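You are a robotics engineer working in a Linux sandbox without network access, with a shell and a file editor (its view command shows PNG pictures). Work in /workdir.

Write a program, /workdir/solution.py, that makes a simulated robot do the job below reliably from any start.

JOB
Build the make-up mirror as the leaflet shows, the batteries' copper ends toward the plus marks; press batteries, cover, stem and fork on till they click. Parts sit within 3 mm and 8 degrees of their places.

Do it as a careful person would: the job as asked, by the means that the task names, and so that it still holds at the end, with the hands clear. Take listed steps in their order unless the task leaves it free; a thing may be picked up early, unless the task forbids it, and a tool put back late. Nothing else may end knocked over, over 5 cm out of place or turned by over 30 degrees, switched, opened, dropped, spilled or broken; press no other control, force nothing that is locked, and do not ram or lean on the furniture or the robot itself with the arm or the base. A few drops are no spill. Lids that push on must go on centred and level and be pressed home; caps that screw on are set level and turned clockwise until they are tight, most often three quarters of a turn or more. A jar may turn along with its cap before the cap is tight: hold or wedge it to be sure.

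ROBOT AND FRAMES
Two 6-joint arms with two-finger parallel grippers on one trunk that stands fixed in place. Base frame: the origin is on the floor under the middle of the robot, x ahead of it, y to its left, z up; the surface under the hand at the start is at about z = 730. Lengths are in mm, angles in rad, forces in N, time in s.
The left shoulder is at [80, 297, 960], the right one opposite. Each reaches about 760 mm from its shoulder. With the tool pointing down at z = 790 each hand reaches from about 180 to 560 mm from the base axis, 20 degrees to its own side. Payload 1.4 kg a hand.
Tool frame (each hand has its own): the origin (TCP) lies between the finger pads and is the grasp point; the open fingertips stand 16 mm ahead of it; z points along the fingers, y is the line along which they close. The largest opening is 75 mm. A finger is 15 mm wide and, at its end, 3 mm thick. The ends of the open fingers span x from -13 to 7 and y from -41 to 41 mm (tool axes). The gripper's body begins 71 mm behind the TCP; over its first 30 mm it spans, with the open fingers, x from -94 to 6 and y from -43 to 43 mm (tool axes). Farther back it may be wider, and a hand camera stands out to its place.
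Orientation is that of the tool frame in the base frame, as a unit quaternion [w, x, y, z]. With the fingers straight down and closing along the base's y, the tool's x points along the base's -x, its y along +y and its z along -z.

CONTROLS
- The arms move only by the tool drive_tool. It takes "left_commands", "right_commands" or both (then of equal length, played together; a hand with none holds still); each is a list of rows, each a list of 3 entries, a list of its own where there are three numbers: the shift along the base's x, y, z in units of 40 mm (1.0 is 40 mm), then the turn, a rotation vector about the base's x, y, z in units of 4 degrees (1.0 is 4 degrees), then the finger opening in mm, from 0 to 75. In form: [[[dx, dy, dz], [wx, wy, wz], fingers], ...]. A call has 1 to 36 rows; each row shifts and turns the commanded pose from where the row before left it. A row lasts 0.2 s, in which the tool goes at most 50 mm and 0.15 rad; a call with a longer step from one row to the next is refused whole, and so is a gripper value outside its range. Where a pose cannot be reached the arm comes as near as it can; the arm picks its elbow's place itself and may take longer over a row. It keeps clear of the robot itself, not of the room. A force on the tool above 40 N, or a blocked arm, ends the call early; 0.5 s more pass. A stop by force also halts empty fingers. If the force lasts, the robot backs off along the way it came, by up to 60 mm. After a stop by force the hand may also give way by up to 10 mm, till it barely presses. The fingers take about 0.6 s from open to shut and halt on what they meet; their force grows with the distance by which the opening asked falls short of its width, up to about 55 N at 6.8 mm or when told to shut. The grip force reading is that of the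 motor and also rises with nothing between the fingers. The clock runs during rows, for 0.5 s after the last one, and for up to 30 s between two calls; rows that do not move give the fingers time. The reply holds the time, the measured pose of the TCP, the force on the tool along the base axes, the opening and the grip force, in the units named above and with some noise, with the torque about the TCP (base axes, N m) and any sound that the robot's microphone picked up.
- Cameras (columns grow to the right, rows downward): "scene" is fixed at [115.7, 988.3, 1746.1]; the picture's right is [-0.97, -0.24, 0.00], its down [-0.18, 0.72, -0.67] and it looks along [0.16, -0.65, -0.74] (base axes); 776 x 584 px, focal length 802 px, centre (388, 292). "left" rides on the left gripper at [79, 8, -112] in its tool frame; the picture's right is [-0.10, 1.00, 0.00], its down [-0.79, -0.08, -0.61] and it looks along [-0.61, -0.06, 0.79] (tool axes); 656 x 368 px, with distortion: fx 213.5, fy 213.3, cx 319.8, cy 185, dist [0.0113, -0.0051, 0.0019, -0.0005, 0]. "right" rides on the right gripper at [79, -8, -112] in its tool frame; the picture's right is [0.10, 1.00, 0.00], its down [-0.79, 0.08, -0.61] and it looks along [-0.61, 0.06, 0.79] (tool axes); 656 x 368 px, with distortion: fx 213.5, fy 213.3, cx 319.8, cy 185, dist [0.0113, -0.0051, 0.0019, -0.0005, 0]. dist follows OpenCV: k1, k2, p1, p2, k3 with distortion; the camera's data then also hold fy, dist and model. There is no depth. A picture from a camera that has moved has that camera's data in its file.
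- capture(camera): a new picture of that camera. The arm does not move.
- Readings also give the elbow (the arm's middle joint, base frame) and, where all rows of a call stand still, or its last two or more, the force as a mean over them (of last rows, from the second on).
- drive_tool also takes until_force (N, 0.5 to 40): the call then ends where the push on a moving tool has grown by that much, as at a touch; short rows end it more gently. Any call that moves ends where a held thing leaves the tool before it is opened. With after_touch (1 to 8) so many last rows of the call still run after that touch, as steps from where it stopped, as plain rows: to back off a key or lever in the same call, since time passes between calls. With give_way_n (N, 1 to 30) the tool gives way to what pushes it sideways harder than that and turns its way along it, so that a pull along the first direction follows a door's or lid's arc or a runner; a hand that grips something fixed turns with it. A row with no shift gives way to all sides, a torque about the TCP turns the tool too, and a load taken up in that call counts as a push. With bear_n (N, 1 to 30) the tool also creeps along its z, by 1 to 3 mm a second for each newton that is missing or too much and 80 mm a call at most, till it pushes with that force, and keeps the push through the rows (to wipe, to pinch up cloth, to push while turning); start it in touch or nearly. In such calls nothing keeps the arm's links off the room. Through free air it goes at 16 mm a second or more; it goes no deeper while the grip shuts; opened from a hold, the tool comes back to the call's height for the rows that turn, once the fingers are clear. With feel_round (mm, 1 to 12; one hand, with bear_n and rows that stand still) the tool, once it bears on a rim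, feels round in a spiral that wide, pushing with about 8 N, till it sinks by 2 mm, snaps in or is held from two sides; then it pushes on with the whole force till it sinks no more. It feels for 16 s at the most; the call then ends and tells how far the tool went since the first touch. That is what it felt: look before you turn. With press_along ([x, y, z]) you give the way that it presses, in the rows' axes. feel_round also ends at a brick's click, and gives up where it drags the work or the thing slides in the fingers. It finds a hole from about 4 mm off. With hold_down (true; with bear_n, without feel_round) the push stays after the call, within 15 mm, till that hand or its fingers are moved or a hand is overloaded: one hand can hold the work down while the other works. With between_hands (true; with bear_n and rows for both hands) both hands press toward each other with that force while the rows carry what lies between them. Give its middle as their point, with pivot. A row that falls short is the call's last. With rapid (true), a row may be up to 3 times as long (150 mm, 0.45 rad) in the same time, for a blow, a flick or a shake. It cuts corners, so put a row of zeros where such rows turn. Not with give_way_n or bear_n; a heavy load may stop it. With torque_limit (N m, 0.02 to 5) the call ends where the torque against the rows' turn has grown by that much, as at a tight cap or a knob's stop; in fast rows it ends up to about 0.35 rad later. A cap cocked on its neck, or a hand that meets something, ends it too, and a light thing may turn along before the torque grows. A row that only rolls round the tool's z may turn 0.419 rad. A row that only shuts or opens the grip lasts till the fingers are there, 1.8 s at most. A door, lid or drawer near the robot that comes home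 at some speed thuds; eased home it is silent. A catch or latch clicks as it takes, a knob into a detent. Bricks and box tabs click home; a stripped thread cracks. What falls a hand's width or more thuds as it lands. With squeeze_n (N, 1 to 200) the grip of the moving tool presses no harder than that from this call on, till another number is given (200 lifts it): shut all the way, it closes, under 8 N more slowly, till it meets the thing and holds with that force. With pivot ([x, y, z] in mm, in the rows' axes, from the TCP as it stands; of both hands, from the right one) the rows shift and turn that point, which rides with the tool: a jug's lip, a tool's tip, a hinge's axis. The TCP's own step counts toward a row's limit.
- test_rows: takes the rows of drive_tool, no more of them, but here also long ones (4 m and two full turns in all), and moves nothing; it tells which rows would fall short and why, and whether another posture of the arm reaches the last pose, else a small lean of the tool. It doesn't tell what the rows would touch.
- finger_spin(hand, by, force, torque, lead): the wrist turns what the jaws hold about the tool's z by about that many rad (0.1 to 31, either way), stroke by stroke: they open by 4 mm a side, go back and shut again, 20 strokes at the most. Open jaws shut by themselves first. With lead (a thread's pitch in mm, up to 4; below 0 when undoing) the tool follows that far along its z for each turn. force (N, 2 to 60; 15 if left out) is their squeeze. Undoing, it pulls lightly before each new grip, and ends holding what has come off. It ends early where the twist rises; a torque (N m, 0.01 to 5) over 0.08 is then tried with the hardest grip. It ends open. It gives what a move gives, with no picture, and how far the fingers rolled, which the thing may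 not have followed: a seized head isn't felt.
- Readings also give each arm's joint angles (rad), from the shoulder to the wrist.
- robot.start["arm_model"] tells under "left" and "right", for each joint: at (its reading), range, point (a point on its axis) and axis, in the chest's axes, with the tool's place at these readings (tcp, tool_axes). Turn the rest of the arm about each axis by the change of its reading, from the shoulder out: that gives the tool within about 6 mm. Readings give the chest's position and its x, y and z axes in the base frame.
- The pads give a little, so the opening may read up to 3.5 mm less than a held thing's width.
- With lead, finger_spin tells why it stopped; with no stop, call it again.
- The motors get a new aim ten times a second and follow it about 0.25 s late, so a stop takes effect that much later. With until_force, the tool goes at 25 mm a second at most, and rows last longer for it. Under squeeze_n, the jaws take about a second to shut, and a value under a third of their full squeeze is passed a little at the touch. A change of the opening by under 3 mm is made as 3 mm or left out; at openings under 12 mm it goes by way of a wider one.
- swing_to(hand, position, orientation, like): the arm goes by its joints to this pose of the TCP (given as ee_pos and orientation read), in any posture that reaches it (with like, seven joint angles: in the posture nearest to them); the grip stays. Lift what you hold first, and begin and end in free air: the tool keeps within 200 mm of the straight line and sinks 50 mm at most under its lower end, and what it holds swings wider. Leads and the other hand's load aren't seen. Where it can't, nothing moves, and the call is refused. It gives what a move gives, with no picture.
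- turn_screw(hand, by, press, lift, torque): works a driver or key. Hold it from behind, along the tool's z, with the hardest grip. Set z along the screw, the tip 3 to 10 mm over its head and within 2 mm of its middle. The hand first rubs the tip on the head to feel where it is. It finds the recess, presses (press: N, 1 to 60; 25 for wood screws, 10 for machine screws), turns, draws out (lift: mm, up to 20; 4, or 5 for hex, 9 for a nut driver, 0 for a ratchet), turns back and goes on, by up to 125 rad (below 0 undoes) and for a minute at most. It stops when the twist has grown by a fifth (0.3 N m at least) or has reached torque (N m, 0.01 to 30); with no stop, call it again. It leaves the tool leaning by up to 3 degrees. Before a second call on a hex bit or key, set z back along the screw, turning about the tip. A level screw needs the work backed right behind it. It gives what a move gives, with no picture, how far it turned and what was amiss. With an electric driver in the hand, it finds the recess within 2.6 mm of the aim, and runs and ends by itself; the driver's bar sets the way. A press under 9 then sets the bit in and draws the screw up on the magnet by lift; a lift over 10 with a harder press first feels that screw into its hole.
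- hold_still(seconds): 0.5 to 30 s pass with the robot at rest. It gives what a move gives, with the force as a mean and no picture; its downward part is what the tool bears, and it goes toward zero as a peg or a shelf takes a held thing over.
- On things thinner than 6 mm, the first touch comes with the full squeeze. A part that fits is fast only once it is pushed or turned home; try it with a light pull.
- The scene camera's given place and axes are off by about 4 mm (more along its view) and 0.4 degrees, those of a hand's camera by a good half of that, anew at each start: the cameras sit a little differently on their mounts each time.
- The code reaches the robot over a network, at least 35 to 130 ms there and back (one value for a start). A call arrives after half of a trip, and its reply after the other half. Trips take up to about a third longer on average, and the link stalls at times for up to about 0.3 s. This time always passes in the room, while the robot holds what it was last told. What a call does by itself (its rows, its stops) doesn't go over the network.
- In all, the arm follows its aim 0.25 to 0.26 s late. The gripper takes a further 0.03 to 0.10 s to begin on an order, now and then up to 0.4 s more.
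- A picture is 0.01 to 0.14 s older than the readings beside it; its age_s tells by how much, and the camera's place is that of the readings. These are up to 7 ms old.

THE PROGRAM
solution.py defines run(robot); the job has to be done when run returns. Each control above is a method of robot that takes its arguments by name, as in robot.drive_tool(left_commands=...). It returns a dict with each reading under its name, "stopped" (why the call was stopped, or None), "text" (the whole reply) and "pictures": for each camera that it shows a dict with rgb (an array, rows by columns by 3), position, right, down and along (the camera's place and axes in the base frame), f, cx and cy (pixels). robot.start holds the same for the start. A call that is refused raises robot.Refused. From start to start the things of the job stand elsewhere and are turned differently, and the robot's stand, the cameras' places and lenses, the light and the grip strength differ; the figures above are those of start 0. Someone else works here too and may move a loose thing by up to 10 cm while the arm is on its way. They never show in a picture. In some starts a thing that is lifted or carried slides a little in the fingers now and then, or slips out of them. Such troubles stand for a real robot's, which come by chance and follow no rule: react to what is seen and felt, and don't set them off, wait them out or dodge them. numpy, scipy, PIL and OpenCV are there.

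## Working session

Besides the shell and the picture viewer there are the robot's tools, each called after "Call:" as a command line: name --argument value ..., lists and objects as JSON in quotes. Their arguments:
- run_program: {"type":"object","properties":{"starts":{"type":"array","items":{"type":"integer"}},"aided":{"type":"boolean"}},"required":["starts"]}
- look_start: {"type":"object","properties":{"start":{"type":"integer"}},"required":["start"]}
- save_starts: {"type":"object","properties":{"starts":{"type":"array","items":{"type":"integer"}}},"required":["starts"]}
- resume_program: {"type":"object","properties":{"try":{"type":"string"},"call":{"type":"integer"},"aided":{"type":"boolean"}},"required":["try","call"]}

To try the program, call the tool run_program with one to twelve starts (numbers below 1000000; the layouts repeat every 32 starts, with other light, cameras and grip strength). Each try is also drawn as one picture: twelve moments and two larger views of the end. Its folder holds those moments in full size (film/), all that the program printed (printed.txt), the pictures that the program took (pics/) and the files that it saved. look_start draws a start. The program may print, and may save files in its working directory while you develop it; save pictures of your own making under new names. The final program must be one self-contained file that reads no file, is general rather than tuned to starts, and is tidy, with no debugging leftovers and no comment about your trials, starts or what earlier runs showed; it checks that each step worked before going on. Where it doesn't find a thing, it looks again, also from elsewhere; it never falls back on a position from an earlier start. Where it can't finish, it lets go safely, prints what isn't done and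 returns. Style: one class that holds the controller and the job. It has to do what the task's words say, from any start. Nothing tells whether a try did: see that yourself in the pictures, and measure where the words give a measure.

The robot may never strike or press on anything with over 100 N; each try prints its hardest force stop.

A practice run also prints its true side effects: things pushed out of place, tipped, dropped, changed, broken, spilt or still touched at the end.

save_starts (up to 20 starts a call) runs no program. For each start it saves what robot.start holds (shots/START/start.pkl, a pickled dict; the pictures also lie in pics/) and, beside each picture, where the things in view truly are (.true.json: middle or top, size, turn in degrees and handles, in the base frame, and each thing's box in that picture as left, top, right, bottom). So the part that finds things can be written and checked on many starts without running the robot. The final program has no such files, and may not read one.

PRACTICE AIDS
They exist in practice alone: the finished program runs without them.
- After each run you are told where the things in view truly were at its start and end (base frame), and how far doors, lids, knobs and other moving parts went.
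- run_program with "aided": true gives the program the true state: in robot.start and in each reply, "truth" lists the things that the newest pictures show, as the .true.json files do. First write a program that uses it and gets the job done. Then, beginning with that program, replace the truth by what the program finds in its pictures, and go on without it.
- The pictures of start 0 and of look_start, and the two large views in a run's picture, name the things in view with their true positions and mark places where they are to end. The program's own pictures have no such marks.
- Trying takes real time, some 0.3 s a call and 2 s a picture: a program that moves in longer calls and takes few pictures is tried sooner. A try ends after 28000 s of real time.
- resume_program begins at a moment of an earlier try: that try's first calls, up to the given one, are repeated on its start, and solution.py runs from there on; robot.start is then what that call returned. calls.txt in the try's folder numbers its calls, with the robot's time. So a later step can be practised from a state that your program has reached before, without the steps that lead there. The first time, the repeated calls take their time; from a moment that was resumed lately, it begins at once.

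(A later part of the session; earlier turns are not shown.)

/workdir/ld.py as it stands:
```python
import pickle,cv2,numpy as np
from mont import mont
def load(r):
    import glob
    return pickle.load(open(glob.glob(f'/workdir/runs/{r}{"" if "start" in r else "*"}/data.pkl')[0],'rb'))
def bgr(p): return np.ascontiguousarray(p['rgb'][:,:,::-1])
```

```bash
cd /workdir && cat src/g_hand.py src/h_job.py
```

```text
    # ------------------------------------------------------------ taking and letting go

    def grip(self, hand, opening, **options):
        self.send(hand, [], opening, rest=3, **options)

    def relax(self, hand):
        """Stops an arm from pushing or pulling."""
        self.send(hand, [self.order_for(hand, self.posture(hand), 0)])

    def farthest(self, hand, poses):
        """The posture for the last of the tool poses that the arm can take with as much room as at the first."""
        q = backward(hand, poses)
        room = self.clearance(hand, q, alone=True)
        return q[max(np.flatnonzero((self.leeway(hand, q) > -0.04) & (room > min(room[0] - 1, 15))), default=0)]

    def grasp(self, name, move, squeeze):
        """Shuts the fingers on a part as planned; tells whether they did. If it lies otherwise than planned for, it is left."""
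        hand, in_part = move.hand, inverse(self.where(name)) @ move.tool

        def tool(back=0.0):
            T = self.where(name) @ in_part
            return T @ shift(z=-back - self.sunk(name, T, np.array(move.opening)))

        self.opening[hand] = move.opening
        self.failed_holds.append(move)
        self.travel(hand, self.farthest(hand, tool(steps(BACK, BACK + 20, 10))), move.opening)
        self.loosen(name, spread((1, 1, 0.2), (0.3, 0.3, 1)))
        for _ in range(2):
            if self.look(hand, name).shows[name] is False:
                self.failed_holds.pop()
                raise self.lose(name, 'is not where it was')
            beyond_reach = self.leeway(hand, backward(hand, tool(steps(0, 24, 12)))).min() < -0.07
            if beyond_reach or norm(untwist(inverse(move.tool) @ tool()) / spread(9, 11)) > 1:
                self.failed_holds.pop()
                return False
            if norm((tool(24) - self.tool(hand))[:3, 3]) > 7:
                self.glide(hand, tool(24))
        self.trim(hand, tool(24), tool(8), (3, np.clip((move.opening - move.hold['width']) / 5, 1.3, 2.2), 5))
        self.glide(hand, tool(), free=False)
        short = (inverse(self.tool(hand)) @ tool())[2, 3]
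        if short > 2.5:
            self.glide(hand, tool(-min(short / 2, 3)), free=False)
        self.grip(hand, 0, squeeze_n=squeeze)
        return True

    def take(self, name, move):
        """Picks a part up as planned and checks that the fingers have it."""
        hand, kind, how = move.hand, PARTS[name], HANDLING[PARTS[name]]
        squeeze, spare = (LOOSE_GRIP, 14) if kind == 'mirror' else (how.squeeze, 3.5)
        if not self.grasp(name, move, squeeze):
            return
        self.hold, self.taken_at, self.taken_from = move.hold.copy(), self.tool(hand), self.where(name)
        if not max(self.hold['width'] - 4.5, 0.8) < self.gap(hand) < self.hold['width'] + spare:
            self.grip(hand, move.opening)
            raise self.lose(name, 'was missed by the fingers')
        off = untwist(inverse(self.tool(hand)) @ self.where(name) @ move.hold['pose']) * (1, 0, 1, 0, 1, 0)
        self.put(name, kind, self.tool(hand) @ twist(off) @ inverse(self.hold['pose']),
                 spread((1, 0.4, 1), (1.5, 2.5, 1.5)), hand, self.tool(hand))
        self.trail[hand][-1], self.trail_doubt[hand][-1], self.trail_doubt[hand][:, -1] = how.weight, 0, 0
        self.trail_doubt[hand][-1, -1] = (0.4 * how.weight) ** 2
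        if kind == 'mirror' and self.gap(hand) < self.hold['width'] + 0.8:
            self.grip(hand, 0, squeeze_n=how.squeeze)
        try:
            self.withdraw(hand, shift(z=how.frees + steps(0, 20, 5)) @ self.tool(hand))
        finally:
            if self.held(hand) == 'mirror':
                self.clear_rack(hand)
        self.look_at_held(name)

    def clear_rack(self, hand):
        """Checks that the mirror comes out of its rack and lifts it clear. Fingers that took it aslant grip it firmly only then."""
        self.loosen('mirror', spread((0, 0, 6), 0))
        self.look_at_held('mirror')
        if (self.where('mirror') - self.where('board') @ RACKED)[2, 3] < 14:
            self.glide(hand, self.taken_at, free=False)
            self.let_go('mirror', 'board', spread((2, 2, 6), 4), self.where('board') @ RACKED)
            raise Failure('the mirror sticks in its rack')
        self.grip(hand, 0, squeeze_n=HANDLING['mirror'].squeeze)
        self.withdraw(hand, shift(z=steps(0, 15, 5)) @ self.tool(hand))

    def draw_board(self, swing):
        """Swings the board's end toward the robot by the mirror in its rack, bit by bit. The soft arm winds up and lets the
        board follow by jerks, so it stops before the next jerk could take the board's middle too far."""
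        self.draws += 1
        holds = pinches(shift(z=47) @ DOWN, 14, steps(-30, 30, 15), 6)
        pick = self.picks('right', 'mirror', self.where('mirror'), holds, (steps(-32, 32, 4), (0,)))
        if not len(pick.holds):
            raise Failure('the mirror is out of reach')
        hand, k, start = pick.hand, np.argmin(pick.holds['cost']), self.where('board')
        if not self.grasp('mirror', Record(hand=hand, hold=pick.holds[k], tool=pick.tools[k], opening=pick.openings[k]), 40):
            return
        on_board, wound = inverse(start) @ self.tool(hand), -3
        for ahead in steps(1, swing + 4, 1):
            before = self.tool(hand)
            self.glide(hand, start @ swung(ahead) @ on_board, free=False)
            went = norm((self.tool(hand) - before)[:2, 3]) / norm((swung(1) @ RACK - RACK)[:2, 3])
            wound = 1 if went > 0.7 else wound + 1
            self.reckon_moved('board', swung(went))
            self.loosen('board', went * spread((2, 2, 0), (0, 0, 0.5)))
            self.look(hand)
            if untwist(inverse(start) @ self.where('board'))[5] < -swing * DEG or self.board_gone() + 6.2 * wound > MOST_DRAWN:
                break
        self.relax(hand)
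        self.grip(hand, pick.openings[k])
        self.withdraw(hand, self.tool(hand) @ shift(z=-steps(25, BACK, 10)))
        self.loosen('board', spread((2, 2, 0), (0, 0, 0.5)))
        self.inspect('mirror')

    def withdraw(self, hand, poses):
        self.glide(hand, forward(hand, self.farthest(hand, poses)), 7.0, free=False)

    def lose(self, name, why):
        """Notes that a thing has to be looked for, unless it is held, and returns the failure that says why."""
        if not self.in_hand(name):
            self.lost.add(name)
        return Failure('the %s %s' % (name, why))

    def check_grip(self, name):
        if self.gap(self.things[name].anchor) < max(self.hold['width'] - 6, 0.8):
            self.put(name, PARTS[name], settled(self.floor(), PARTS[name], self.where(name)), spread(9, 9), 'board')
            raise self.lose(name, 'slipped out of the fingers')

    def look_at_held(self, name, *others):
        """Makes sure that a part is still in the hand and sees how it lies there, in a view that is returned."""
        hand = self.things[name].anchor
        self.check_grip(name)
        self.loosen(name, 0.12 * SLIDE, self.tool(hand))
        return self.look(hand, *others, name)

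    def let_go(self, name, anchor, doubt, T):
        """Opens the fingers and draws them back from a part that is then taken to have the pose T."""
        hand, kind = self.things[name].anchor, PARTS[name]
        self.put(name, kind, T, doubt, anchor)
        self.grip(hand, min(self.gap(hand) + HANDLING[kind].leave + 1, 75))
        self.withdraw(hand, self.tool(hand) @ shift(z=-steps(25, BACK, 10)))

    def holding_at(self, name, T):
        """The tool's pose at which the held part has the pose T."""
        return T @ inverse(self.on_anchor(name))

    def set_down(self, name, spot):
        """Lays the held part on the board."""
        hand, over = self.things[name].anchor, HANDLING[PARTS[name]].frees + 4
        self.travel(hand, self.farthest(hand, self.holding_at(name, shift(z=over + steps(0, 20, 10)) @ spot)))
        self.look_at_held(name)
        self.glide(hand, self.holding_at(name, shift(z=over) @ spot))
        self.glide(hand, self.holding_at(name, shift(z=-3) @ spot), 3.0, free=False)
        self.let_go(name, 'board', spread((2, 2, 1), 3), settled(self.floor(), PARTS[name], self.where(name)))
        if not self.look(hand, name).shows[name]:
            self.lost.add(name)

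    # ------------------------------------------------------------ fitting

    def seat_near(self, name):
        """Of the poses in which a part sits right, that which is turned least from how it is."""
        seats = self.seats(name)
        return seats[np.argmin(norm(untwist(inverse(seats) @ self.where(name))[:, 3:]))]

    def offset(self, name):
        """How far a part is from its seat, along and about the seat's axes."""
        on, place = self.seat_of[name]
        frame = self.where(on) @ place
        return untwist(inverse(frame) @ self.where(name) @ inverse(self.seat_near(name)) @ frame)

    def over_seat(self, name, height, turned=0.0, aside=(0, 0)):
        """The tool's pose at which the held part is so high over its seat."""
        return self.holding_at(name, shift(*aside, height) @ self.seat_near(name) @ turn(2, turned))

    def support(self, name):
        """The parts on which a part's seat rests, from the lowest up."""
        on = self.seat_of[name][0]
        return (*self.support(on), on) if on in PARTS else ()

    def second_eye(self, name):
        """Brings the free hand's camera to where it shows the held part and its seat from the side; tells whether it could."""
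        hand, kind = self.things[name].anchor, PARTS[name]
        points = np.vstack([surface_balls(kind, T)[:, :3] for T in (self.seat_near(name), self.where(name))])
        points = points[norm(points - self.seat_near(name)[:3, 3]) < (80 if kind == 'mirror' else 50)]
        edge_on = carry(self.where(name), np.array([[1000, 0, 0], [-1000, 0, 0]]))
        unlike = edge_on if kind == 'mirror' else [(self.tool(hand) @ self.eye(hand))[:3, 3]]
        return self.watch(other_hand(hand), name, points[::1 + len(points) // 30], 150, 300, 15 * DEG, 60 * DEG, unlike)

    def jiggle(self, name, force):
        """Bears on the held part lightly, with half that force circling sideways, so that it slips down the bevels of its seat."""
        hand = self.things[name].anchor
        q, around = self.posture(hand), self.random.uniform(0, 2 * PI) + np.arange(10) * PI / 4
        J = jacobian(hand, q, self.where(name)[:3, 3])[:3]
        torques = np.c_[np.r_[np.cos(around), 0] / 2, np.r_[np.sin(around), 0] / 2, -np.ones(11)] @ J
        self.send(hand, [self.order_for(hand, q, np.tanh(9 * t / (norm(J.T) + 20))) + force * t / STIFFNESS for t in torques])

    def peck(self, name, turned, aside):
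        """Lowers the held part gently toward its seat, and lifts it again unless it goes in.
        Tells whether it did, and how far aside it came down."""
        hand, how = self.things[name].anchor, HANDLING[PARTS[name]]
        above = self.over_seat(name, how.rim + 6, turned, aside)
        self.glide(hand, above, 4.0)
        self.trim(hand, above, shift(z=how.rim) @ self.seat_near(name), (1.2, 1.2, 5))
        self.glide(hand, self.over_seat(name, how.caught - 3, turned, aside), 4.0, free=False)
        landed = (self.where(name) - self.seat_near(name))[:2, 3]
        for force, below in ((2.5, how.rim + 5), (3, how.rim + 1), (5, how.rim - 2.5)):
            if how.caught < self.offset(name)[2] < below and norm(self.offset(name)[:2]) < 4:
                self.jiggle(name, force)
        if self.offset(name)[2] < how.caught and norm(self.offset(name)[:2]) < 4:
            self.glide(hand, self.over_seat(name, -3, turned), 4.0, free=False)
            if self.offset(name)[2] > how.rests:
                self.jiggle(name, 4)
            if self.offset(name)[2] < how.rests + 1.5:
                return True, landed
        self.glide(hand, self.over_seat(name, how.rim + HOVER), free=False)
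        return False, landed

    def insert(self, name, goal):
        """Brings the held part into its seat, as far as it goes without force; tells whether it went in."""
        hand, how = self.things[name].anchor, HANDLING[PARTS[name]]
        support, watched, aim = self.support(name), False, np.zeros(2)
        self.travel(hand, self.farthest(hand, self.holding_at(name, shift(z=how.rim + HOVER + steps(0, 20, 10)) @ goal)))
        for attempt, turned in enumerate(TRIED_TURNS[name]):
            self.loosen('base', spread((0.4, 0.4, 0), (0, 0, 0.2)))
            views = [self.look_at_held(name, *support)]
            if attempt == 0:
                watched = name == 'mirror' and self.second_eye(name)  # the hand's own camera has the mirror edge on
                if watched:
                    views.append(self.look(other_hand(hand), *support, name))
                self.glide(hand, self.over_seat(name, how.rim + HOVER))
                views.append(self.look(hand, *support, name))
            unsure = attempt > 0 or name in TALL or not (views[-1].shows.get('base') and views[-1].shows[name])
            if unsure and (not watched or attempt % 3 == 1):
                watched = self.second_eye(name) or watched
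            if watched:
                views.append(self.look(other_hand(hand), *support, name))
            base, seat = ([view.shows.get(thing) for view in views] for thing in ('base', self.seat_of[name][0]))
            if not any(base) and (False in base or not any(seat)):
                raise self.lose('base', 'is not where it was')
            went_in, landed = self.peck(name, turned * DEG, aim + self.random.normal(size=2) * 0.2 * min(attempt, 4))
            if went_in:
                return True
            aim = np.clip(aim - 0.4 * np.clip(landed, -3, 3), -3, 3)
        return False

    def press(self, hand, point, most):
        """Presses down at a point, harder step by step, until it clicks, the point slips or the force is the most allowed.
        The arm is so soft that it has to be told to go far beyond the point."""
        local = carry(inverse(self.tool(hand)), point[None])
        goals = self.order[hand] + np.outer([f for f in PRESSES if f <= most], self.leaning(hand, self.posture(hand), point))
        for goal in goals:
            room = self.clearance(hand, self.posture(hand, goal)[None], hand_balls(hand, 0), {}, give=500)[0]
            if self.heard_click or room < -10 or (goal != within_range(goal)).any():
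                break
            if not self.send(hand, [goal], rest=2) or norm(carry(self.tool(hand), local)[0, :2] - point[:2]) > 6:
                break
        self.relax(hand)

    def push_home(self, name):
        """Presses a part that lies in its seat with the shut fingertips."""
        def over(height, tool):
            return shift(*self.where(name)[:3, 3]) @ shift(z=HANDLING[PARTS[name]].top + height) @ tool

        way, lean, spin = grid(steps(0, 330, 30), steps(0, 50, 5), steps(0, 345, 15))
        tools = turn(2, way * DEG) @ turn(1, lean * DEG) @ turn(2, spin * DEG) @ DOWN @ shift(-2, 0, -16)
        options = []
        for hand in HANDS:
            costs = 0.02 * lean + self.random.uniform(0, 1, len(lean)) * (self.finishing_tries - 1)
            costs, j = self.cheapest(hand, over(7, tools)[None], np.zeros((1, len(tools))), costs[None], HOVER, self.scenery())
            options.append((costs[0], hand, tools[j[0]]))
        cost, hand, tool = min(options, key=lambda option: option[0])
        if np.isinf(cost):
            raise Failure('no hand can press the %s' % name)
        self.travel(hand, self.farthest(hand, over(HOVER + steps(0, 20, 10), tool)), 0)
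        self.look(hand, *self.support(name), name)
        self.glide(hand, over(7, tool))
        self.trim(hand, over(7, tool), over(7, np.eye(4)), (1.5, 1.5, 5))
        self.glide(hand, over(-3, tool), 3.0, free=False)
        self.press(hand, carry(self.tool(hand), np.array([[2, 0, 16]]))[0], PRESSES[-1])
        self.glide(hand, over(HOVER, tool), free=False)
        self.withdraw(hand, self.tool(hand) @ shift(z=-steps(10, 30, 10)))

    def seat(self, name, goal):
        """Puts the held part into its seat and presses on it as hard as the hold bears. If it won't go in, it is put back."""
        hand, how = self.things[name].anchor, HANDLING[PARTS[name]]
        self.heard_click, self.finishing_tries = False, 0
        if not self.insert(name, goal):
            self.put_back(name)
            raise Failure('the %s does not go into its seat' % name)
        self.press(hand, self.where(name)[:3, 3], how.bears)
        sinks = max(self.offset(name)[2] - how.rests, 0)
        self.let_go(name, self.seat_of[name][0], spread((1, 1, 1 + sinks / 2), 1.5), shift(z=-sinks) @ self.where(name))
        if how.top and not self.heard_click:
            self.look(hand, *self.support(name), name)

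    def hang_back(self):
        """Hangs the held mirror in its rack. If it won't go in, it is kept in the hand."""
        in_fork, self.seat_of['mirror'] = self.seat_of['mirror'], ('board', RACKED)
        with suppress(Failure):
            if self.insert('mirror', self.seat_near('mirror')):
                self.relax(self.things['mirror'].anchor)
                self.let_go('mirror', 'board', spread(2, 4), self.seat_near('mirror'))
        self.seat_of['mirror'] = in_fork

    def put_back(self, name, for_good=False):
        """Returns the held part to where it was taken."""
        if name == 'mirror':
            self.hang_back()
        if self.in_hand(name) and (for_good or name != 'mirror'):
            as_it_lay = np.isfinite(self.strain(self.things[name].anchor, self.holding_at(name, self.taken_from), HOVER))
            self.set_down(name, self.taken_from if as_it_lay else self.taken_at @ self.on_anchor(name))

    def sits_within(self, name, place, angle):
        return (np.abs(self.offset(name)) < spread(place, angle)).all()

    def finish(self, name):
        """Presses a part that lies in its seat until it has clicked or, if it is not one that clicks, checks how it sits."""
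        kind = PARTS[name]
        self.finishing_tries += 1
        if HANDLING[kind].top:
            if not self.heard_click:
                self.push_home(name)
            if self.heard_click:
                on, place = self.seat_of[name]
                self.put(name, kind, self.where(on) @ place, spread(0.4, 0.7), on, self.where(on) @ place)
                return self.done.add(name)
        if not self.inspect(name, *self.support(name)):
            raise self.lose(name, 'is not where it was left')
        if HANDLING[kind].top or not self.sits_within(name, (3, 3, 2.5), (7.8, 2, 2) if kind == 'mirror' else (3, 3, 180)):
            raise Failure('the %s is not home' % name)
        self.done.add(name)

    # ------------------------------------------------------------ the job

    def back_off(self):
        """Takes each hand that is close to something away from it."""
        for hand in HANDS:
            if self.clearance(hand, self.posture(hand)[None], alone=True)[0] < 12:
                away, T = steps(0, BACK, 15), self.tool(hand)
                with suppress(Failure):
                    self.withdraw(hand, shift(z=away) @ T if self.held(hand) else T @ shift(z=-away))

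    def advance(self, name):
        """Takes the next step toward having a part in its seat."""
        in_hand = self.in_hand(name)
        if in_hand:
            self.check_grip(name)
        for lost in ('base', name):
            if lost in self.lost:
                return self.find(lost)
        if not in_hand and (self.heard_click or self.finishing_tries < 3 and self.sits_within(name, (4, 4, 8), 12)):
            return self.finish(name)
        move = self.plan_move(name)
        if move.cost > HOPELESS and not in_hand and self.inspect(name):
            move = self.plan_move(name)
        swing = 0 if in_hand else self.best_swing(name, move.cost)
        if swing:
            return self.draw_board(swing)
        if np.isinf(move.cost):
            if in_hand:
                self.put_back(name)
            raise self.lose(name, 'cannot be moved by either hand')
        if not in_hand:
            self.take(name, move)
        elif move.seated:
            self.seat(name, move.goal)
        else:
            self.set_down(name, move.goal)

    def install(self, name):
        """Gets a part into its seat, trying anew after each trouble."""
        self.failed_holds, self.heard_click, self.finishing_tries, troubles = [], False, 0, []
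        for _ in range(60):
            try:
                self.advance(name)
            except Failure as trouble:
                troubles.append(str(trouble))
                self.back_off()
            if name in self.done:
                return
            if len(troubles) > 11 or sum('not found' in trouble for trouble in troubles) > 2:
                break
        raise Failure('; '.join(dict.fromkeys(troubles)))

    def clear_away(self, hand):
        """Empties a hand and takes it out of the way. What can't be put back is let go just over what lies under it."""
        name = self.held(hand)
        if name:
            with suppress(Failure):
                self.put_back(name, for_good=True)
        if self.held(hand):
            self.withdraw(hand, shift(z=-steps(0, 400, 5)) @ self.tool(hand))
            self.let_go(name, 'board', spread(9, 9), self.where(name))
        self.park(hand)

    def build(self):
        """Fits the parts in the leaflet's order. The dish only lies in its ring, so it is checked once more at the end."""
        try:
            self.take_stock(self.survey())
            for name in PARTS:
                self.install(name)
            self.done.remove('dish')
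            self.install('dish')
        except Exception as trouble:
            print('Giving up: %s.' % trouble)
        for hand in HANDS:
            with suppress(Failure, self.robot.Refused):
                self.clear_away(hand)
        if PARTS.keys() - self.done:
            print('Not fitted: %s.' % ', '.join(name for name in PARTS if name not in self.done))
```

```bash
cd /workdir && cat dev.py s_job.py t107.py t91.py pv.py; cat resume.txt; ls runs | tail -20
```

```text
"""development wrapper: records pictures and replies"""
from main import *
import main
import pickle,time,copy,traceback,sys,os,glob
np.set_printoptions(suppress=True,precision=1,linewidth=170)
class Rec:
    def __init__(s,r,n=0): s.r=r;s.start=r.start;s.Refused=r.Refused;s.n=n;s.calls=[]
    def __getattr__(s,name):
        def f(**k):
            x=getattr(s.r,name)(**k);s.n+=1;s.last=x
            extra=[l[:150] for l in x['text'].split('\n') if not l.startswith(KNOWN) and 'heard: snap'!=l] if name!='capture' else []
            if extra or x['stopped']: print('  ',s.n,'TEXT',extra,file=open('log.txt','a'))
            s.calls.append((s.n,name,k,{a:b for a,b in x.items() if a!='pictures'}));return x
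        return f
LIMIT=3600;BRIEF=[]
KNOWN=('time_s','stops so far','left_','right_','chest','left joints','right joints')
class Dev(MirrorBuilder):
    def __init__(s,robot,resume=None):
        s.log=[];s.moves=[];s.t0=time.time()
        if resume:
            d=pickle.load(open(resume,'rb'));n=d.pop('n');vars(s).update(d);s.robot=Rec(robot,n)
            s.grips={k:grips(k) for k in ALIKE};vars(s).setdefault('taken_from',None);vars(s).setdefault('draws',0);vars(s).setdefault('board_was',s.where('board'));s.put('leaflet','leaflet',s.where('leaflet'))
        else: super().__init__(Rec(robot))
    def memory(s): return {k:v for k,v in vars(s).items() if k not in('robot','log','moves','grips','t0','survey','take_stock')}
    def checkpoint(s,label,quiet=False):
        pickle.dump(dict(s.memory(),n=s.robot.n,reply={k:x for k,x in s.reply.items() if k!='pictures'}),open('ck_%d.pkl'%s.robot.n,'wb'))
        if not quiet: print('#',s.robot.n,label,'t=%.0f'%s.reply['time_s'])
    def say(s,*a):
        print(' ',s.robot.n,*a,file=open('log.txt','a'))
        if a[0]=='TROUBLE': BRIEF.append('[%d %s]'%(s.robot.n,str(a[1])[4:]))
        elif a[0]=='peck': BRIEF.append('+' if a[1] else '-')
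        elif a[0]=='press': BRIEF.append('P' if a[1] else 'p')
        elif a[0]=='plan' and a[-1]=='spot' and a[5] is False: BRIEF.append('~')
        elif a[1:2]==('DONE',): BRIEF.append(a[0][:4]+' ')
    def off(s,name): return s.offset(name)/spread(1,1)
    def advance(s,name):
        s.checkpoint(name,True)
        try: return super().advance(name)
        except Failure as e: s.say('TROUBLE',e);raise
    def install(s,name):
        if name in s.done: return
        super().install(name);s.say(name,'DONE',s.off(name) if name in('dish','mirror') else '','t=%.0f'%s.reply['time_s'])
    def plan_move(s,name):
        m=super().plan_move(name);tl=lambda T:np.arccos(min(1,-T[2,2]))/DEG
        if np.isfinite(m.cost) and (m.tool is not None or not m.seated): s.say('plan',name[:6],m.hand[0],'w%d'%m.hold['width'],'tilt',m.tool is not None and int(tl(m.tool)),int(tl(m.goal@m.hold['pose'])),'cost %.1f'%m.cost,'seat' if m.seated else 'spot')
        return m
    def peck(s,name,*aside):
        s.trace=[]
        try: r=super().peck(name,*aside)
        finally: t=s.trace;s.trace=None
        s.say('peck',r[0],*t[1:None if r[0] else -1]);return r
    def note(s,h,tag):
        if getattr(s,'trace',None) is not None: s.trace.append(tag+'(%.1f %.1f %.1f)'%tuple(s.off(s.held(h))[:3]))
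    def glide(s,h,*a,**k): super().glide(h,*a,**k);s.note(h,'')
    def trim(s,h,*a):
        n=s.robot.n;super().trim(h,*a);s.note(h,'t%d'%(s.robot.n-n))
    def jiggle(s,name,f): super().jiggle(name,f);s.note(s.things[name].anchor,'j')
    def press(s,h,point,most):
        s.forces=[];s.pt=point,carry(inverse(s.tool(h)),point[None]);super().press(h,point,most)
        if most: s.say('press',s.heard_click,len(s.forces)-1,*s.forces[-2:-1])
        del s.forces
    def send(s,h,*a,**k):
        if time.time()-s.t0>LIMIT: raise KeyError('dev time limit')
        r=super().send(h,*a,**k)
        if hasattr(s,'forces'): s.forces.append('%dN'%s.reply[h+'_contact_force'][2]+str(carry(s.tool(h),s.pt[1])[0]-s.pt[0]))
        return r
    def learn(s,v,name):
        T=s.where(name);fits=[];plain=main.register
        def noting(*a): fits.append(plain(*a));return fits[-1]
        main.register=noting
        try: r=super().learn(v,name)
        finally: main.register=plain
        vars(v).setdefault('scores',{})
        if r is not None:
            f=max(fits,key=lambda f:f.merit);d=untwist(inverse(T)@s.where(name))/spread(1,1);up=f is not fits[0] and f.merit>fits[0].merit+3 and np.abs(d).max()>2.5;v.scores[name]=f.score,f.support,up,f.merit-fits[0].merit
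        if r and v.scores[name][2]: s.say('upset',name,untwist(inverse(T)@s.where(name))/spread(1,1),'%.2f'%v.scores[name][0])
        return r
    def spot(s,views,name,*a):
        r=super().spot(views,name,*a)
        if a or not r: s.say('spot',name,r,r and middle_of(s.things[name].kind,s.where(name)))
        return r
    def best_swing(s,*c):
        s.say=lambda *a:0
        try: return super().best_swing(*c)
        finally: del s.say
    def draw_board(s,swing):
        T=s.where('board');super().draw_board(swing);s.say('drawn',swing,untwist(inverse(T)@s.where('board'))/spread(1,1));BRIEF.append('D')
    def second_eye(s,name):
        r=super().second_eye(name)
        if not r: s.say('no second eye')
        return r
    def snap(s,h):
        v=super().snap(h);v.scores={};s.log.append(v);v.picture=dict(s.robot.last['pictures'][h]);v.picture['rgb']=cv2.imencode('.jpg',np.asarray(v.picture['rgb'],np.uint8),[cv2.IMWRITE_JPEG_QUALITY,99,cv2.IMWRITE_JPEG_SAMPLING_FACTOR,0x111111])[1].tobytes();v.truth=s.robot.last.get('truth');v.reply={k:x for k,x in s.reply.items() if k!='pictures'};v.call=s.robot.n
        for old in s.log[:-26]: vars(old).pop('image',0);vars(old).pop('maps',0)
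        v.before=(s.state.copy(),s.doubt.copy(),copy.deepcopy(s.things));return v
    def absorb(s,v,*names):
        super().absorb(v,*names);v.names=names;v.after={n:(t.kind,s.where(n)) for n,t in s.things.items()};v.cam=v.camera.copy();v.scr=[(n,T,g) for n,_,T,g in v.screens]
    def follow(s,h,path,*a,**k):
        super().follow(h,path,*a,**k);s.moves.append((s.robot.n,h,path,s.posture(h),s.trail[h].copy(),k.get('free',False),s.tool(h)[:3,3]-forward(h,path[-1])[:3,3]))
    def dump(s):
        views=[{k:x for k,x in vars(v).items() if k not in('image','maps','screens')} for v in s.log]
        pickle.dump(dict(views=views,memory=s.memory(),calls=s.robot.calls,moves=s.moves,start={k:v for k,v in s.robot.start.items() if k!='pictures'}),open('data.pkl','wb'))
        print(''.join(BRIEF),'real %.0f cpu %.0f'%(time.time()-s.t0,time.process_time()))
def ck(robot):
    """the checkpoint that fits the moment resumed, among the runs named in resume.txt"""
    fs=[f for p in open('/workdir/resume.txt').read().split() for f in glob.glob('/workdir/runs/'+p)]
    def off(f): r=pickle.load(open(f,'rb'))['reply'];return sum(norm(np.array(r[h+'_ee_pos'])-robot.start[h+'_ee_pos']) for h in HANDS) if 'left_ee_pos' in robot.start else min(norm(np.array(p['position'])-(forward(h,joints_from_reading(h,r[h+'_joint angles']))@shift(79,0,-112))[:3,3]) for h,p in robot.start['pictures'].items() if h in HANDS)
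    return min(fs,key=off)
def start(robot):
    """a fresh builder, or that of the checkpoint which fits the moment resumed"""
    if robot.start.get('time_s',9)<1: return Dev(robot)
    return Dev(robot,ck(robot))
def sc(v): return ' '.join('%s %.2f/%d'%(k[:5],a,b) for k,(a,b,*_) in v.scores.items())

def job(robot):
    s=start(robot)
    try:
        if 'board' in s.things: s.survey=lambda:None;s.take_stock=lambda v:None
        s.build()
    except Exception: print('CRASH',repr(sys.exc_info()[1]),[(f.name,f.lineno) for f in traceback.extract_tb(sys.exc_info()[2]) if 'main' in f.filename][-5:])
    s.dump()
import sys; sys.path.insert(0,'/workdir')
import dev
def run(robot): dev.job(robot)
from dv import *
def border(view, M, pct=(30,50,70)):
    eye = inverse(M)[:3, 3]
    bits = outline(oblong(33.5, 27.5, 23.6 * (eye[2] > 12))).bits
    bits = bits[(np.abs(bits[:, :2]) < (26, 20)).any(1)]
    insets = steps(0, 7, 0.5)
    points = carry(M, bits[:, None, :3] + insets[:, None] * np.cross((0, 0, 1), bits[:, None, 3:6]))
    pixels = project(view, points)
    clear = (norm(pixels[:, 0] - pixels[:, -1]) > 4.5) & in_picture(view, points).all(1) & unscreened(view, points[:, 3], 'cover') & unscreened(view, points[:, -1], 'cover')
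    if clear.sum() < 20 or abs(unit(eye - (0, 0, 12))[2]) < 0.35: return None
    light = sample(view.image, pixels[clear]).mean(-1)
    return np.percentile(1 - light[:, 9:].mean(1) / light[:, :7].max(1), pct)
if __name__=='__main__':
    R=[]
    for run in sorted(glob.glob('runs/0[567]*/data.pkl')):
        try: d=load(run.split('/')[1])
        except Exception: continue
        for x in d['views']:
            if 'after' in x and 'cover' in x['names'] and x['shows'].get('cover') and x['before'][2]['cover'].anchor not in HANDS:
                v=revive(d,x);r=border(v,inverse(v.camera)@x['after']['cover'][1])
                if r is not None: R.append((r,run.split('/')[1],x['call']))
    A=np.array([r[0] for r in R]);print(len(A));print(np.percentile(A,[5,50,95,99,100],axis=0).round(3)*100)
    print([(r[1],r[2],r[0]*100) for r in sorted(R,key=lambda r:-r[0][1])[:4]])
"""costs of all plans in all layouts -> file"""
from t65 import *
out={}
for n in range(32):
    s=pickle.load(open(f'cache/s{n}.pkl','rb'));s.grips=G;s.draws=0;s.board_was=s.where('board');s.put('leaflet','leaflet',s.where('leaflet'))
    for name in PARTS:
        cs=[]
        if name not in s.things: continue
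        for k in range(4):
            m=s.plan_move(name);cs.append(round(float(m.cost),1))
            if np.isinf(m.cost): m=Record(seated=True)
            s.put(name,PARTS[name],s.where(s.seat_of[name][0])@s.seat_of[name][1] if m.seated or k==3 else m.goal,spread(1,1),'base')
            if m.seated: break
        out[n,name]=cs
pickle.dump(out,open(sys.argv[1],'wb'))
if len(sys.argv)>2:
    old=pickle.load(open(sys.argv[2],'rb'))
    print([(k,old[k],v) for k,v in out.items() if abs(v[0]-old[k][0])>1.2 or len(v)>2])
    print(sum(map(len,old.values())),sum(map(len,out.values())))
"""pv.py run numbers...: pictures of an unaided run"""
from dv import *
import sys
fs=[f for n in sys.argv[2:] for f in glob.glob('runs/%s/pics/%03d_*.png'%(sys.argv[1],int(n)))]
save([np.ascontiguousarray(cv2.imread(f)[::-1,::-1]) for f in fs],3,1,[f.split('/')[-1] for f in fs])
074_start226/ck_*.pkl
073_start225
073_start262
073_start308
074_start226
074_start227
074_start228
074_start229
074_start231
074_start232
074_start251
074_start252
075_start226
076_start1000
076_start1001
076_start1002
076_start1003
076_start1004
076_start1005
076_start1006
076_start1007
```

```bash
cd /workdir && grep -h -o 'TROUBLE the .* slipped' runs/*/log.txt | sort | uniq -c; ls runs/*/log.txt | wc -l; grep -E 'TROUBLE the (cover|dish|mirror) slipped' runs/*/log.txt; ls runs/076_start1005 runs/076_start1005/film; cat t65.py dv.py; sed -n 90,104p runs/076_start1007/calls.txt | cut -c1-150
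```

```text
      9 TROUBLE the cover slipped
      4 TROUBLE the dish slipped
      6 TROUBLE the first battery slipped
     15 TROUBLE the fork slipped
      3 TROUBLE the mirror slipped
      5 TROUBLE the second battery slipped
     16 TROUBLE the stem slipped
166
runs/034_start108/log.txt:  258 TROUBLE the mirror slipped out of the fingers
runs/034_start84/log.txt:  315 TROUBLE the mirror slipped out of the fingers
runs/035_start96/log.txt:  300 TROUBLE the mirror slipped out of the fingers
runs/051_start129/log.txt:  131 TROUBLE the dish slipped out of the fingers
runs/052_start134/log.txt:  149 TROUBLE the cover slipped out of the fingers
runs/053_start138/log.txt:  111 TROUBLE the cover slipped out of the fingers
runs/057_start160/log.txt:  94 TROUBLE the cover slipped out of the fingers
runs/057_start162/log.txt:  99 TROUBLE the cover slipped out of the fingers
runs/058_start174/log.txt:  111 TROUBLE the cover slipped out of the fingers
runs/058_start177/log.txt:  122 TROUBLE the dish slipped out of the fingers
runs/061_start184/log.txt:  161 TROUBLE the dish slipped out of the fingers
runs/062_start190/log.txt:  102 TROUBLE the cover slipped out of the fingers
runs/063_start197/log.txt:  127 TROUBLE the cover slipped out of the fingers
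runs/063_start197/log.txt:  145 TROUBLE the cover slipped out of the fingers
runs/069_start202/log.txt:  121 TROUBLE the cover slipped out of the fingers
runs/074_start227/log.txt:  139 TROUBLE the dish slipped out of the fingers
runs/076_start1005:
calls.txt
film
film.png
pics
printed.txt
solution.py

runs/076_start1005/film:
00_0s.png
01_26s.png
02_51s.png
03_83s.png
04_122s.png
05_154s.png
06_186s.png
07_234s.png
08_298s.png
09_369s.png
10_445s.png
11_544s.png
from dv import *
import sys
G={k:grips(k) for k in ALIKE}
def load_ck(p):
    d=pickle.load(open('runs/'+p,'rb'));s=MirrorBuilder.__new__(MirrorBuilder);vars(s).update(d);s.grips=G;vars(s).setdefault('draws',0);vars(s).setdefault('board_was',s.where('board'));return s
tl=lambda T:np.arccos(min(1,-T[2,2]))/DEG
def chain(s,name):
    o=name[:4]+':'
    for k in range(3):
        m=s.plan_move(name)
        if np.isinf(m.cost): o+='FAIL';m=Record(goal=s.seats(name)[len(s.seats(name))//2],seated=True)
        else: o+='%s%d/%d(%.1f)'%(m.hand[0].upper(),tl(m.tool),tl(m.goal@m.hold['pose']),m.cost)+(' slant %d'%(norm(untwist(inverse(s.where(name)@m.hold['pose'])@m.tool)[3:])/DEG) if name=='mirror' else '')
        s.put(name,PARTS[name],s.where(s.seat_of[name][0])@s.seat_of[name][1] if m.seated else m.goal,spread(1,1),'base')
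        if m.seated: break
    return o
def seat_all(s,names):
    for n in names: s.put(n,PARTS[n],s.seats(n)[0],spread(1,1),'base')
if __name__=='__main__':
    SLANTS['mirror']=(steps(-24,24,4),steps(-12,12,6))
    s=load_ck('031_start52/ck_40.pkl');print('bare',chain(s,'stem'))
    for run in('52','44','58'):
      for k in(0,2,3,4):
        s=load_ck('031_start%s/ck_40.pkl'%run);seat_all(s,list(PARTS)[:4]);s.things['board'].home=s.things['board'].home@shift(3*k,-9*k)@turn(2,-2*k*DEG)
        print(run,k,[chain(s,n) for n in('stem','fork','mirror')],flush=True)
from main import *
from ld import *
import json
def make_view(p,camera): return Record(camera=camera,screens=[],balls=np.zeros((0,4)),**develop(p))
def given(p):
    U,_,V=np.linalg.svd(np.array([p['right'],p['down'],p['along']]).T); return pose(U@V,p['position'])
def truth(s):
    T={}
    for c in ('scene','left','right'):
        for t in json.load(open(f'/workdir/shots/{s%32}/pics/000_{c}.true.json'))['things']: T[(t['name'],tuple(t['centre']))]=t
    return list(T.values())
def draw(view,items,k=2,crop=None,at=None):
    im=cv2.resize((view.image[:,:,::-1]*255).astype(np.uint8),None,fx=k,fy=k,interpolation=cv2.INTER_CUBIC);c=None
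    for name,shape,T,col in items:
        s=visible_bits(view,name,shape,inverse(view.camera)@T);u=(s.pixels+.5)*k-.5
        if c is None and len(u): c=(u.min(0)+u.max(0))/2
        for x,y in u: cv2.circle(im,(int(x*16),int(y*16)),11,col,-1,cv2.LINE_AA,4)
    if at is not None: c=project(view,carry(inverse(view.camera),np.array([at],float)))[0]*k
    if crop:
        if c is None: c=np.array(im.shape[1::-1])/2
        c=np.clip(c,np.array(crop)/2,np.array(im.shape[1::-1])-np.array(crop)/2)
        im=cv2.getRectSubPix(im,crop,(float(round(c[0])),float(round(c[1]))))
    return np.ascontiguousarray(im[::-1,::-1])
def save(ims,cols,scale=1,labels=None,name='a'): cv2.imwrite(f'/workdir/v/{name}.png',mont(ims,cols,scale,labels))
np.set_printoptions(suppress=True,precision=2,linewidth=170)
import glob
class Fake:
    def __init__(s,d): s.start=d['start'];s.d=d
    def capture(s,camera):
        v=[v for v in s.d['views'] if v['hand']==camera][0];return dict(pictures={camera:v['picture']})
def replay(n,verbose=False):
    """the survey of an old run, through the present code"""
    d=load(glob.glob(f'/workdir/runs/01[456]_start{32+n%32}')[0].split('/')[-1]);s=MirrorBuilder(Fake(d));s.mount=d['mount'];s.robot=None;views=[]
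    for x in d['views']:
        v=make_view(x['picture'],None);h=x['hand'];o=other_hand(h);v.hand=h;v.gaps=x['gaps'];v.scores={};v.picture=x['picture']
        v.bents={h:x['bent'],o:x['other']-d['state'][ZERO[o]]};views.append(v)
    s.aim(*views[:2]);s.put('parts','unseen parts',np.eye(4));s.peer=list
    s.put('board','board',find_board(views[:2]),spread((25,25,0),(0,0,6)))
    for v in views[:2]: s.absorb(v)
    board=s.where('board')
    s.put('base','base',board@shift(0,20),spread((1.5,1.5,0),(0,0,.5)),'board');s.put('fittings','fittings',board,anchor='board')
    s.put('rack','rack',board@shift(225,85),anchor='board');s.put('mirror','mirror',board@shift(225,85,59),spread(1,1.5),'board')
    for v in views[2:]: s.absorb(v)
    return s,views
def alltruth(s,views):
    T={}
    for v in views:
        for t in v.truth or []:
            key=[k for k in T if k[0]==t['name'] and (t['name']!='battery' or norm(np.array(k[1])-t['centre'])<25)]
            T[key[0] if key else (t['name'],tuple(t['centre']))]=t
    return list(T.values())
def cam_of(view): return view.camera
def revive(d,x):
    """a logged view, aimed as it was after the look"""
    v=Record(**x);p=x['picture']
    if isinstance(p['rgb'],bytes): p=dict(p,rgb=cv2.imdecode(np.frombuffer(p['rgb'],np.uint8),1))
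    vars(v).update(develop(p))
    if hasattr(v,'cam'):
        v.camera=v.cam;v.screens=[(n,finger_shape(v.gaps[n]) if n in HANDS else SHAPES[v.after[n][0]],T,g) for n,T,g in v.scr]
    else: v.screens=[];v.after={};v.names=()
    return v
def builder(d,x=None):
    s=MirrorBuilder.__new__(MirrorBuilder);vars(s).update(copy.deepcopy(d['memory']))
    if x:
        s.state,s.doubt,s.things=copy.deepcopy(x['before']);s.reply=x['reply'];s.last_seen_at=dict(x['bents'])
    return s
import copy

def from_pics(run,count=16):
    """the survey of a run, rebuilt from its pictures alone"""
    fs=[f for f in sorted(glob.glob(f'/workdir/runs/{run}/pics/*.png')) if '/000_' not in f][:count+2];P=[]
    for f in fs: p=json.load(open(f[:-4]+'.json'));p=p.get('camera',p) if isinstance(p.get('camera'),dict) else p;p['rgb']=cv2.imread(f)[...,::-1];p['hand']=f.split('_')[-1][:-4];P.append(p)
    s=MirrorBuilder(Fake(dict(start=pickle.load(open('/workdir/shots/0/start.pkl','rb')),views=[dict(hand=p['hand'],picture=p) for p in P])));s.robot=None
    s.mount=pickle.load(open('/workdir/cache/k_030_start56.pkl','rb'))['mount'];views=[]
    for p in P[2:]:
        v=make_view(p,None);h=v.hand=p['hand'];o=other_hand(h);v.gaps={h:0,o:0};v.scores={};q=backward(h,given(p)@inverse(s.mount[h]))
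        v.bents={h:q+flex(burden(h,q)),o:HIGH+(.75 if o=='left' else -.75,0,0,0,0,0)};views.append(v)
    s.aim(*views[:2]);s.put('parts','unseen parts',np.eye(4));s.peer=list;s.put('board','board',find_board(views[:2]),spread((25,25,0),(0,0,6)))
    for v in views[:2]: s.absorb(v)
    board=s.where('board')
    s.put('base','base',board@shift(0,20),spread((1.5,1.5,0),(0,0,.5)),'board');s.put('fittings','fittings',board,anchor='board')
    s.put('rack','rack',board@shift(225,85),anchor='board');s.put('mirror','mirror',board@shift(225,85,59),spread(1,1.5),'board')
    for v in views[2:]: s.absorb(v)
    return s,views
90 182.1 s drive_tool
91 183.9 s drive_tool
92 184.0 s capture
93 186.2 s drive_tool
94 187.1 s swing_to
95 187.9 s swing_to
96 190.3 s drive_tool
97 190.4 s capture
98 195.8 s drive_tool
99 195.9 s capture
100 200.7 s drive_tool
101 200.8 s capture
102 209.8 s drive_tool
103 209.9 s capture
104 212.6 s drive_tool
```

View /workdir/runs/076_start1005/film.png

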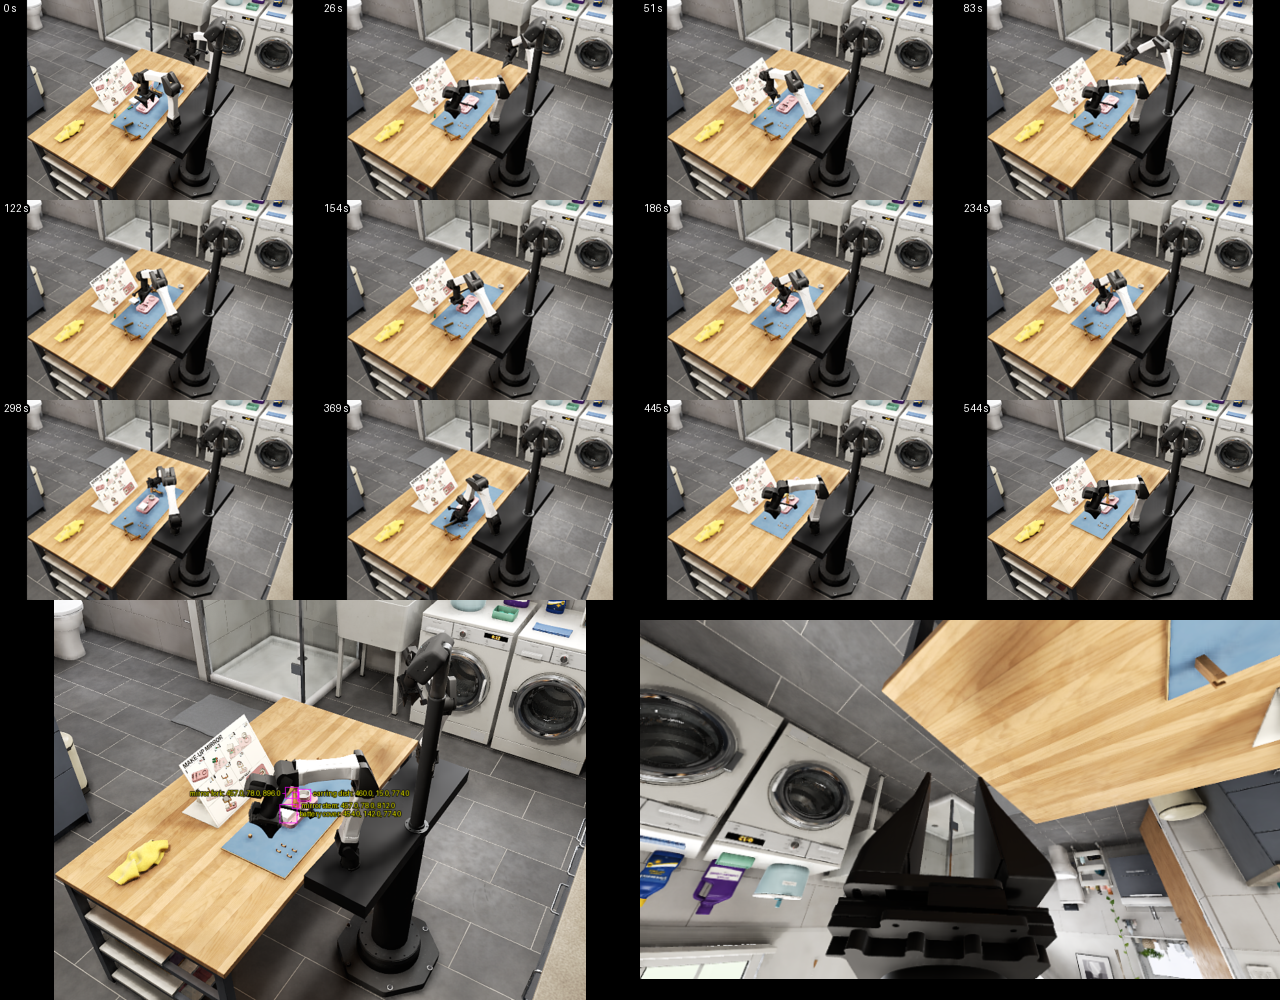

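```bash
cd /workdir && ls runs/076_start1005/pics/*.png | tail -6; n=$(ls runs/076_start1005/pics/*.png | tail -6 | sed 's/.*\///; s/_.*//'); python pv.py 076_start1005 $n
```

```text
runs/076_start1005/pics/275_right.png
runs/076_start1005/pics/276_left.png
runs/076_start1005/pics/287_left.png
runs/076_start1005/pics/289_left.png
runs/076_start1005/pics/291_left.png
runs/076_start1005/pics/295_left.png
```

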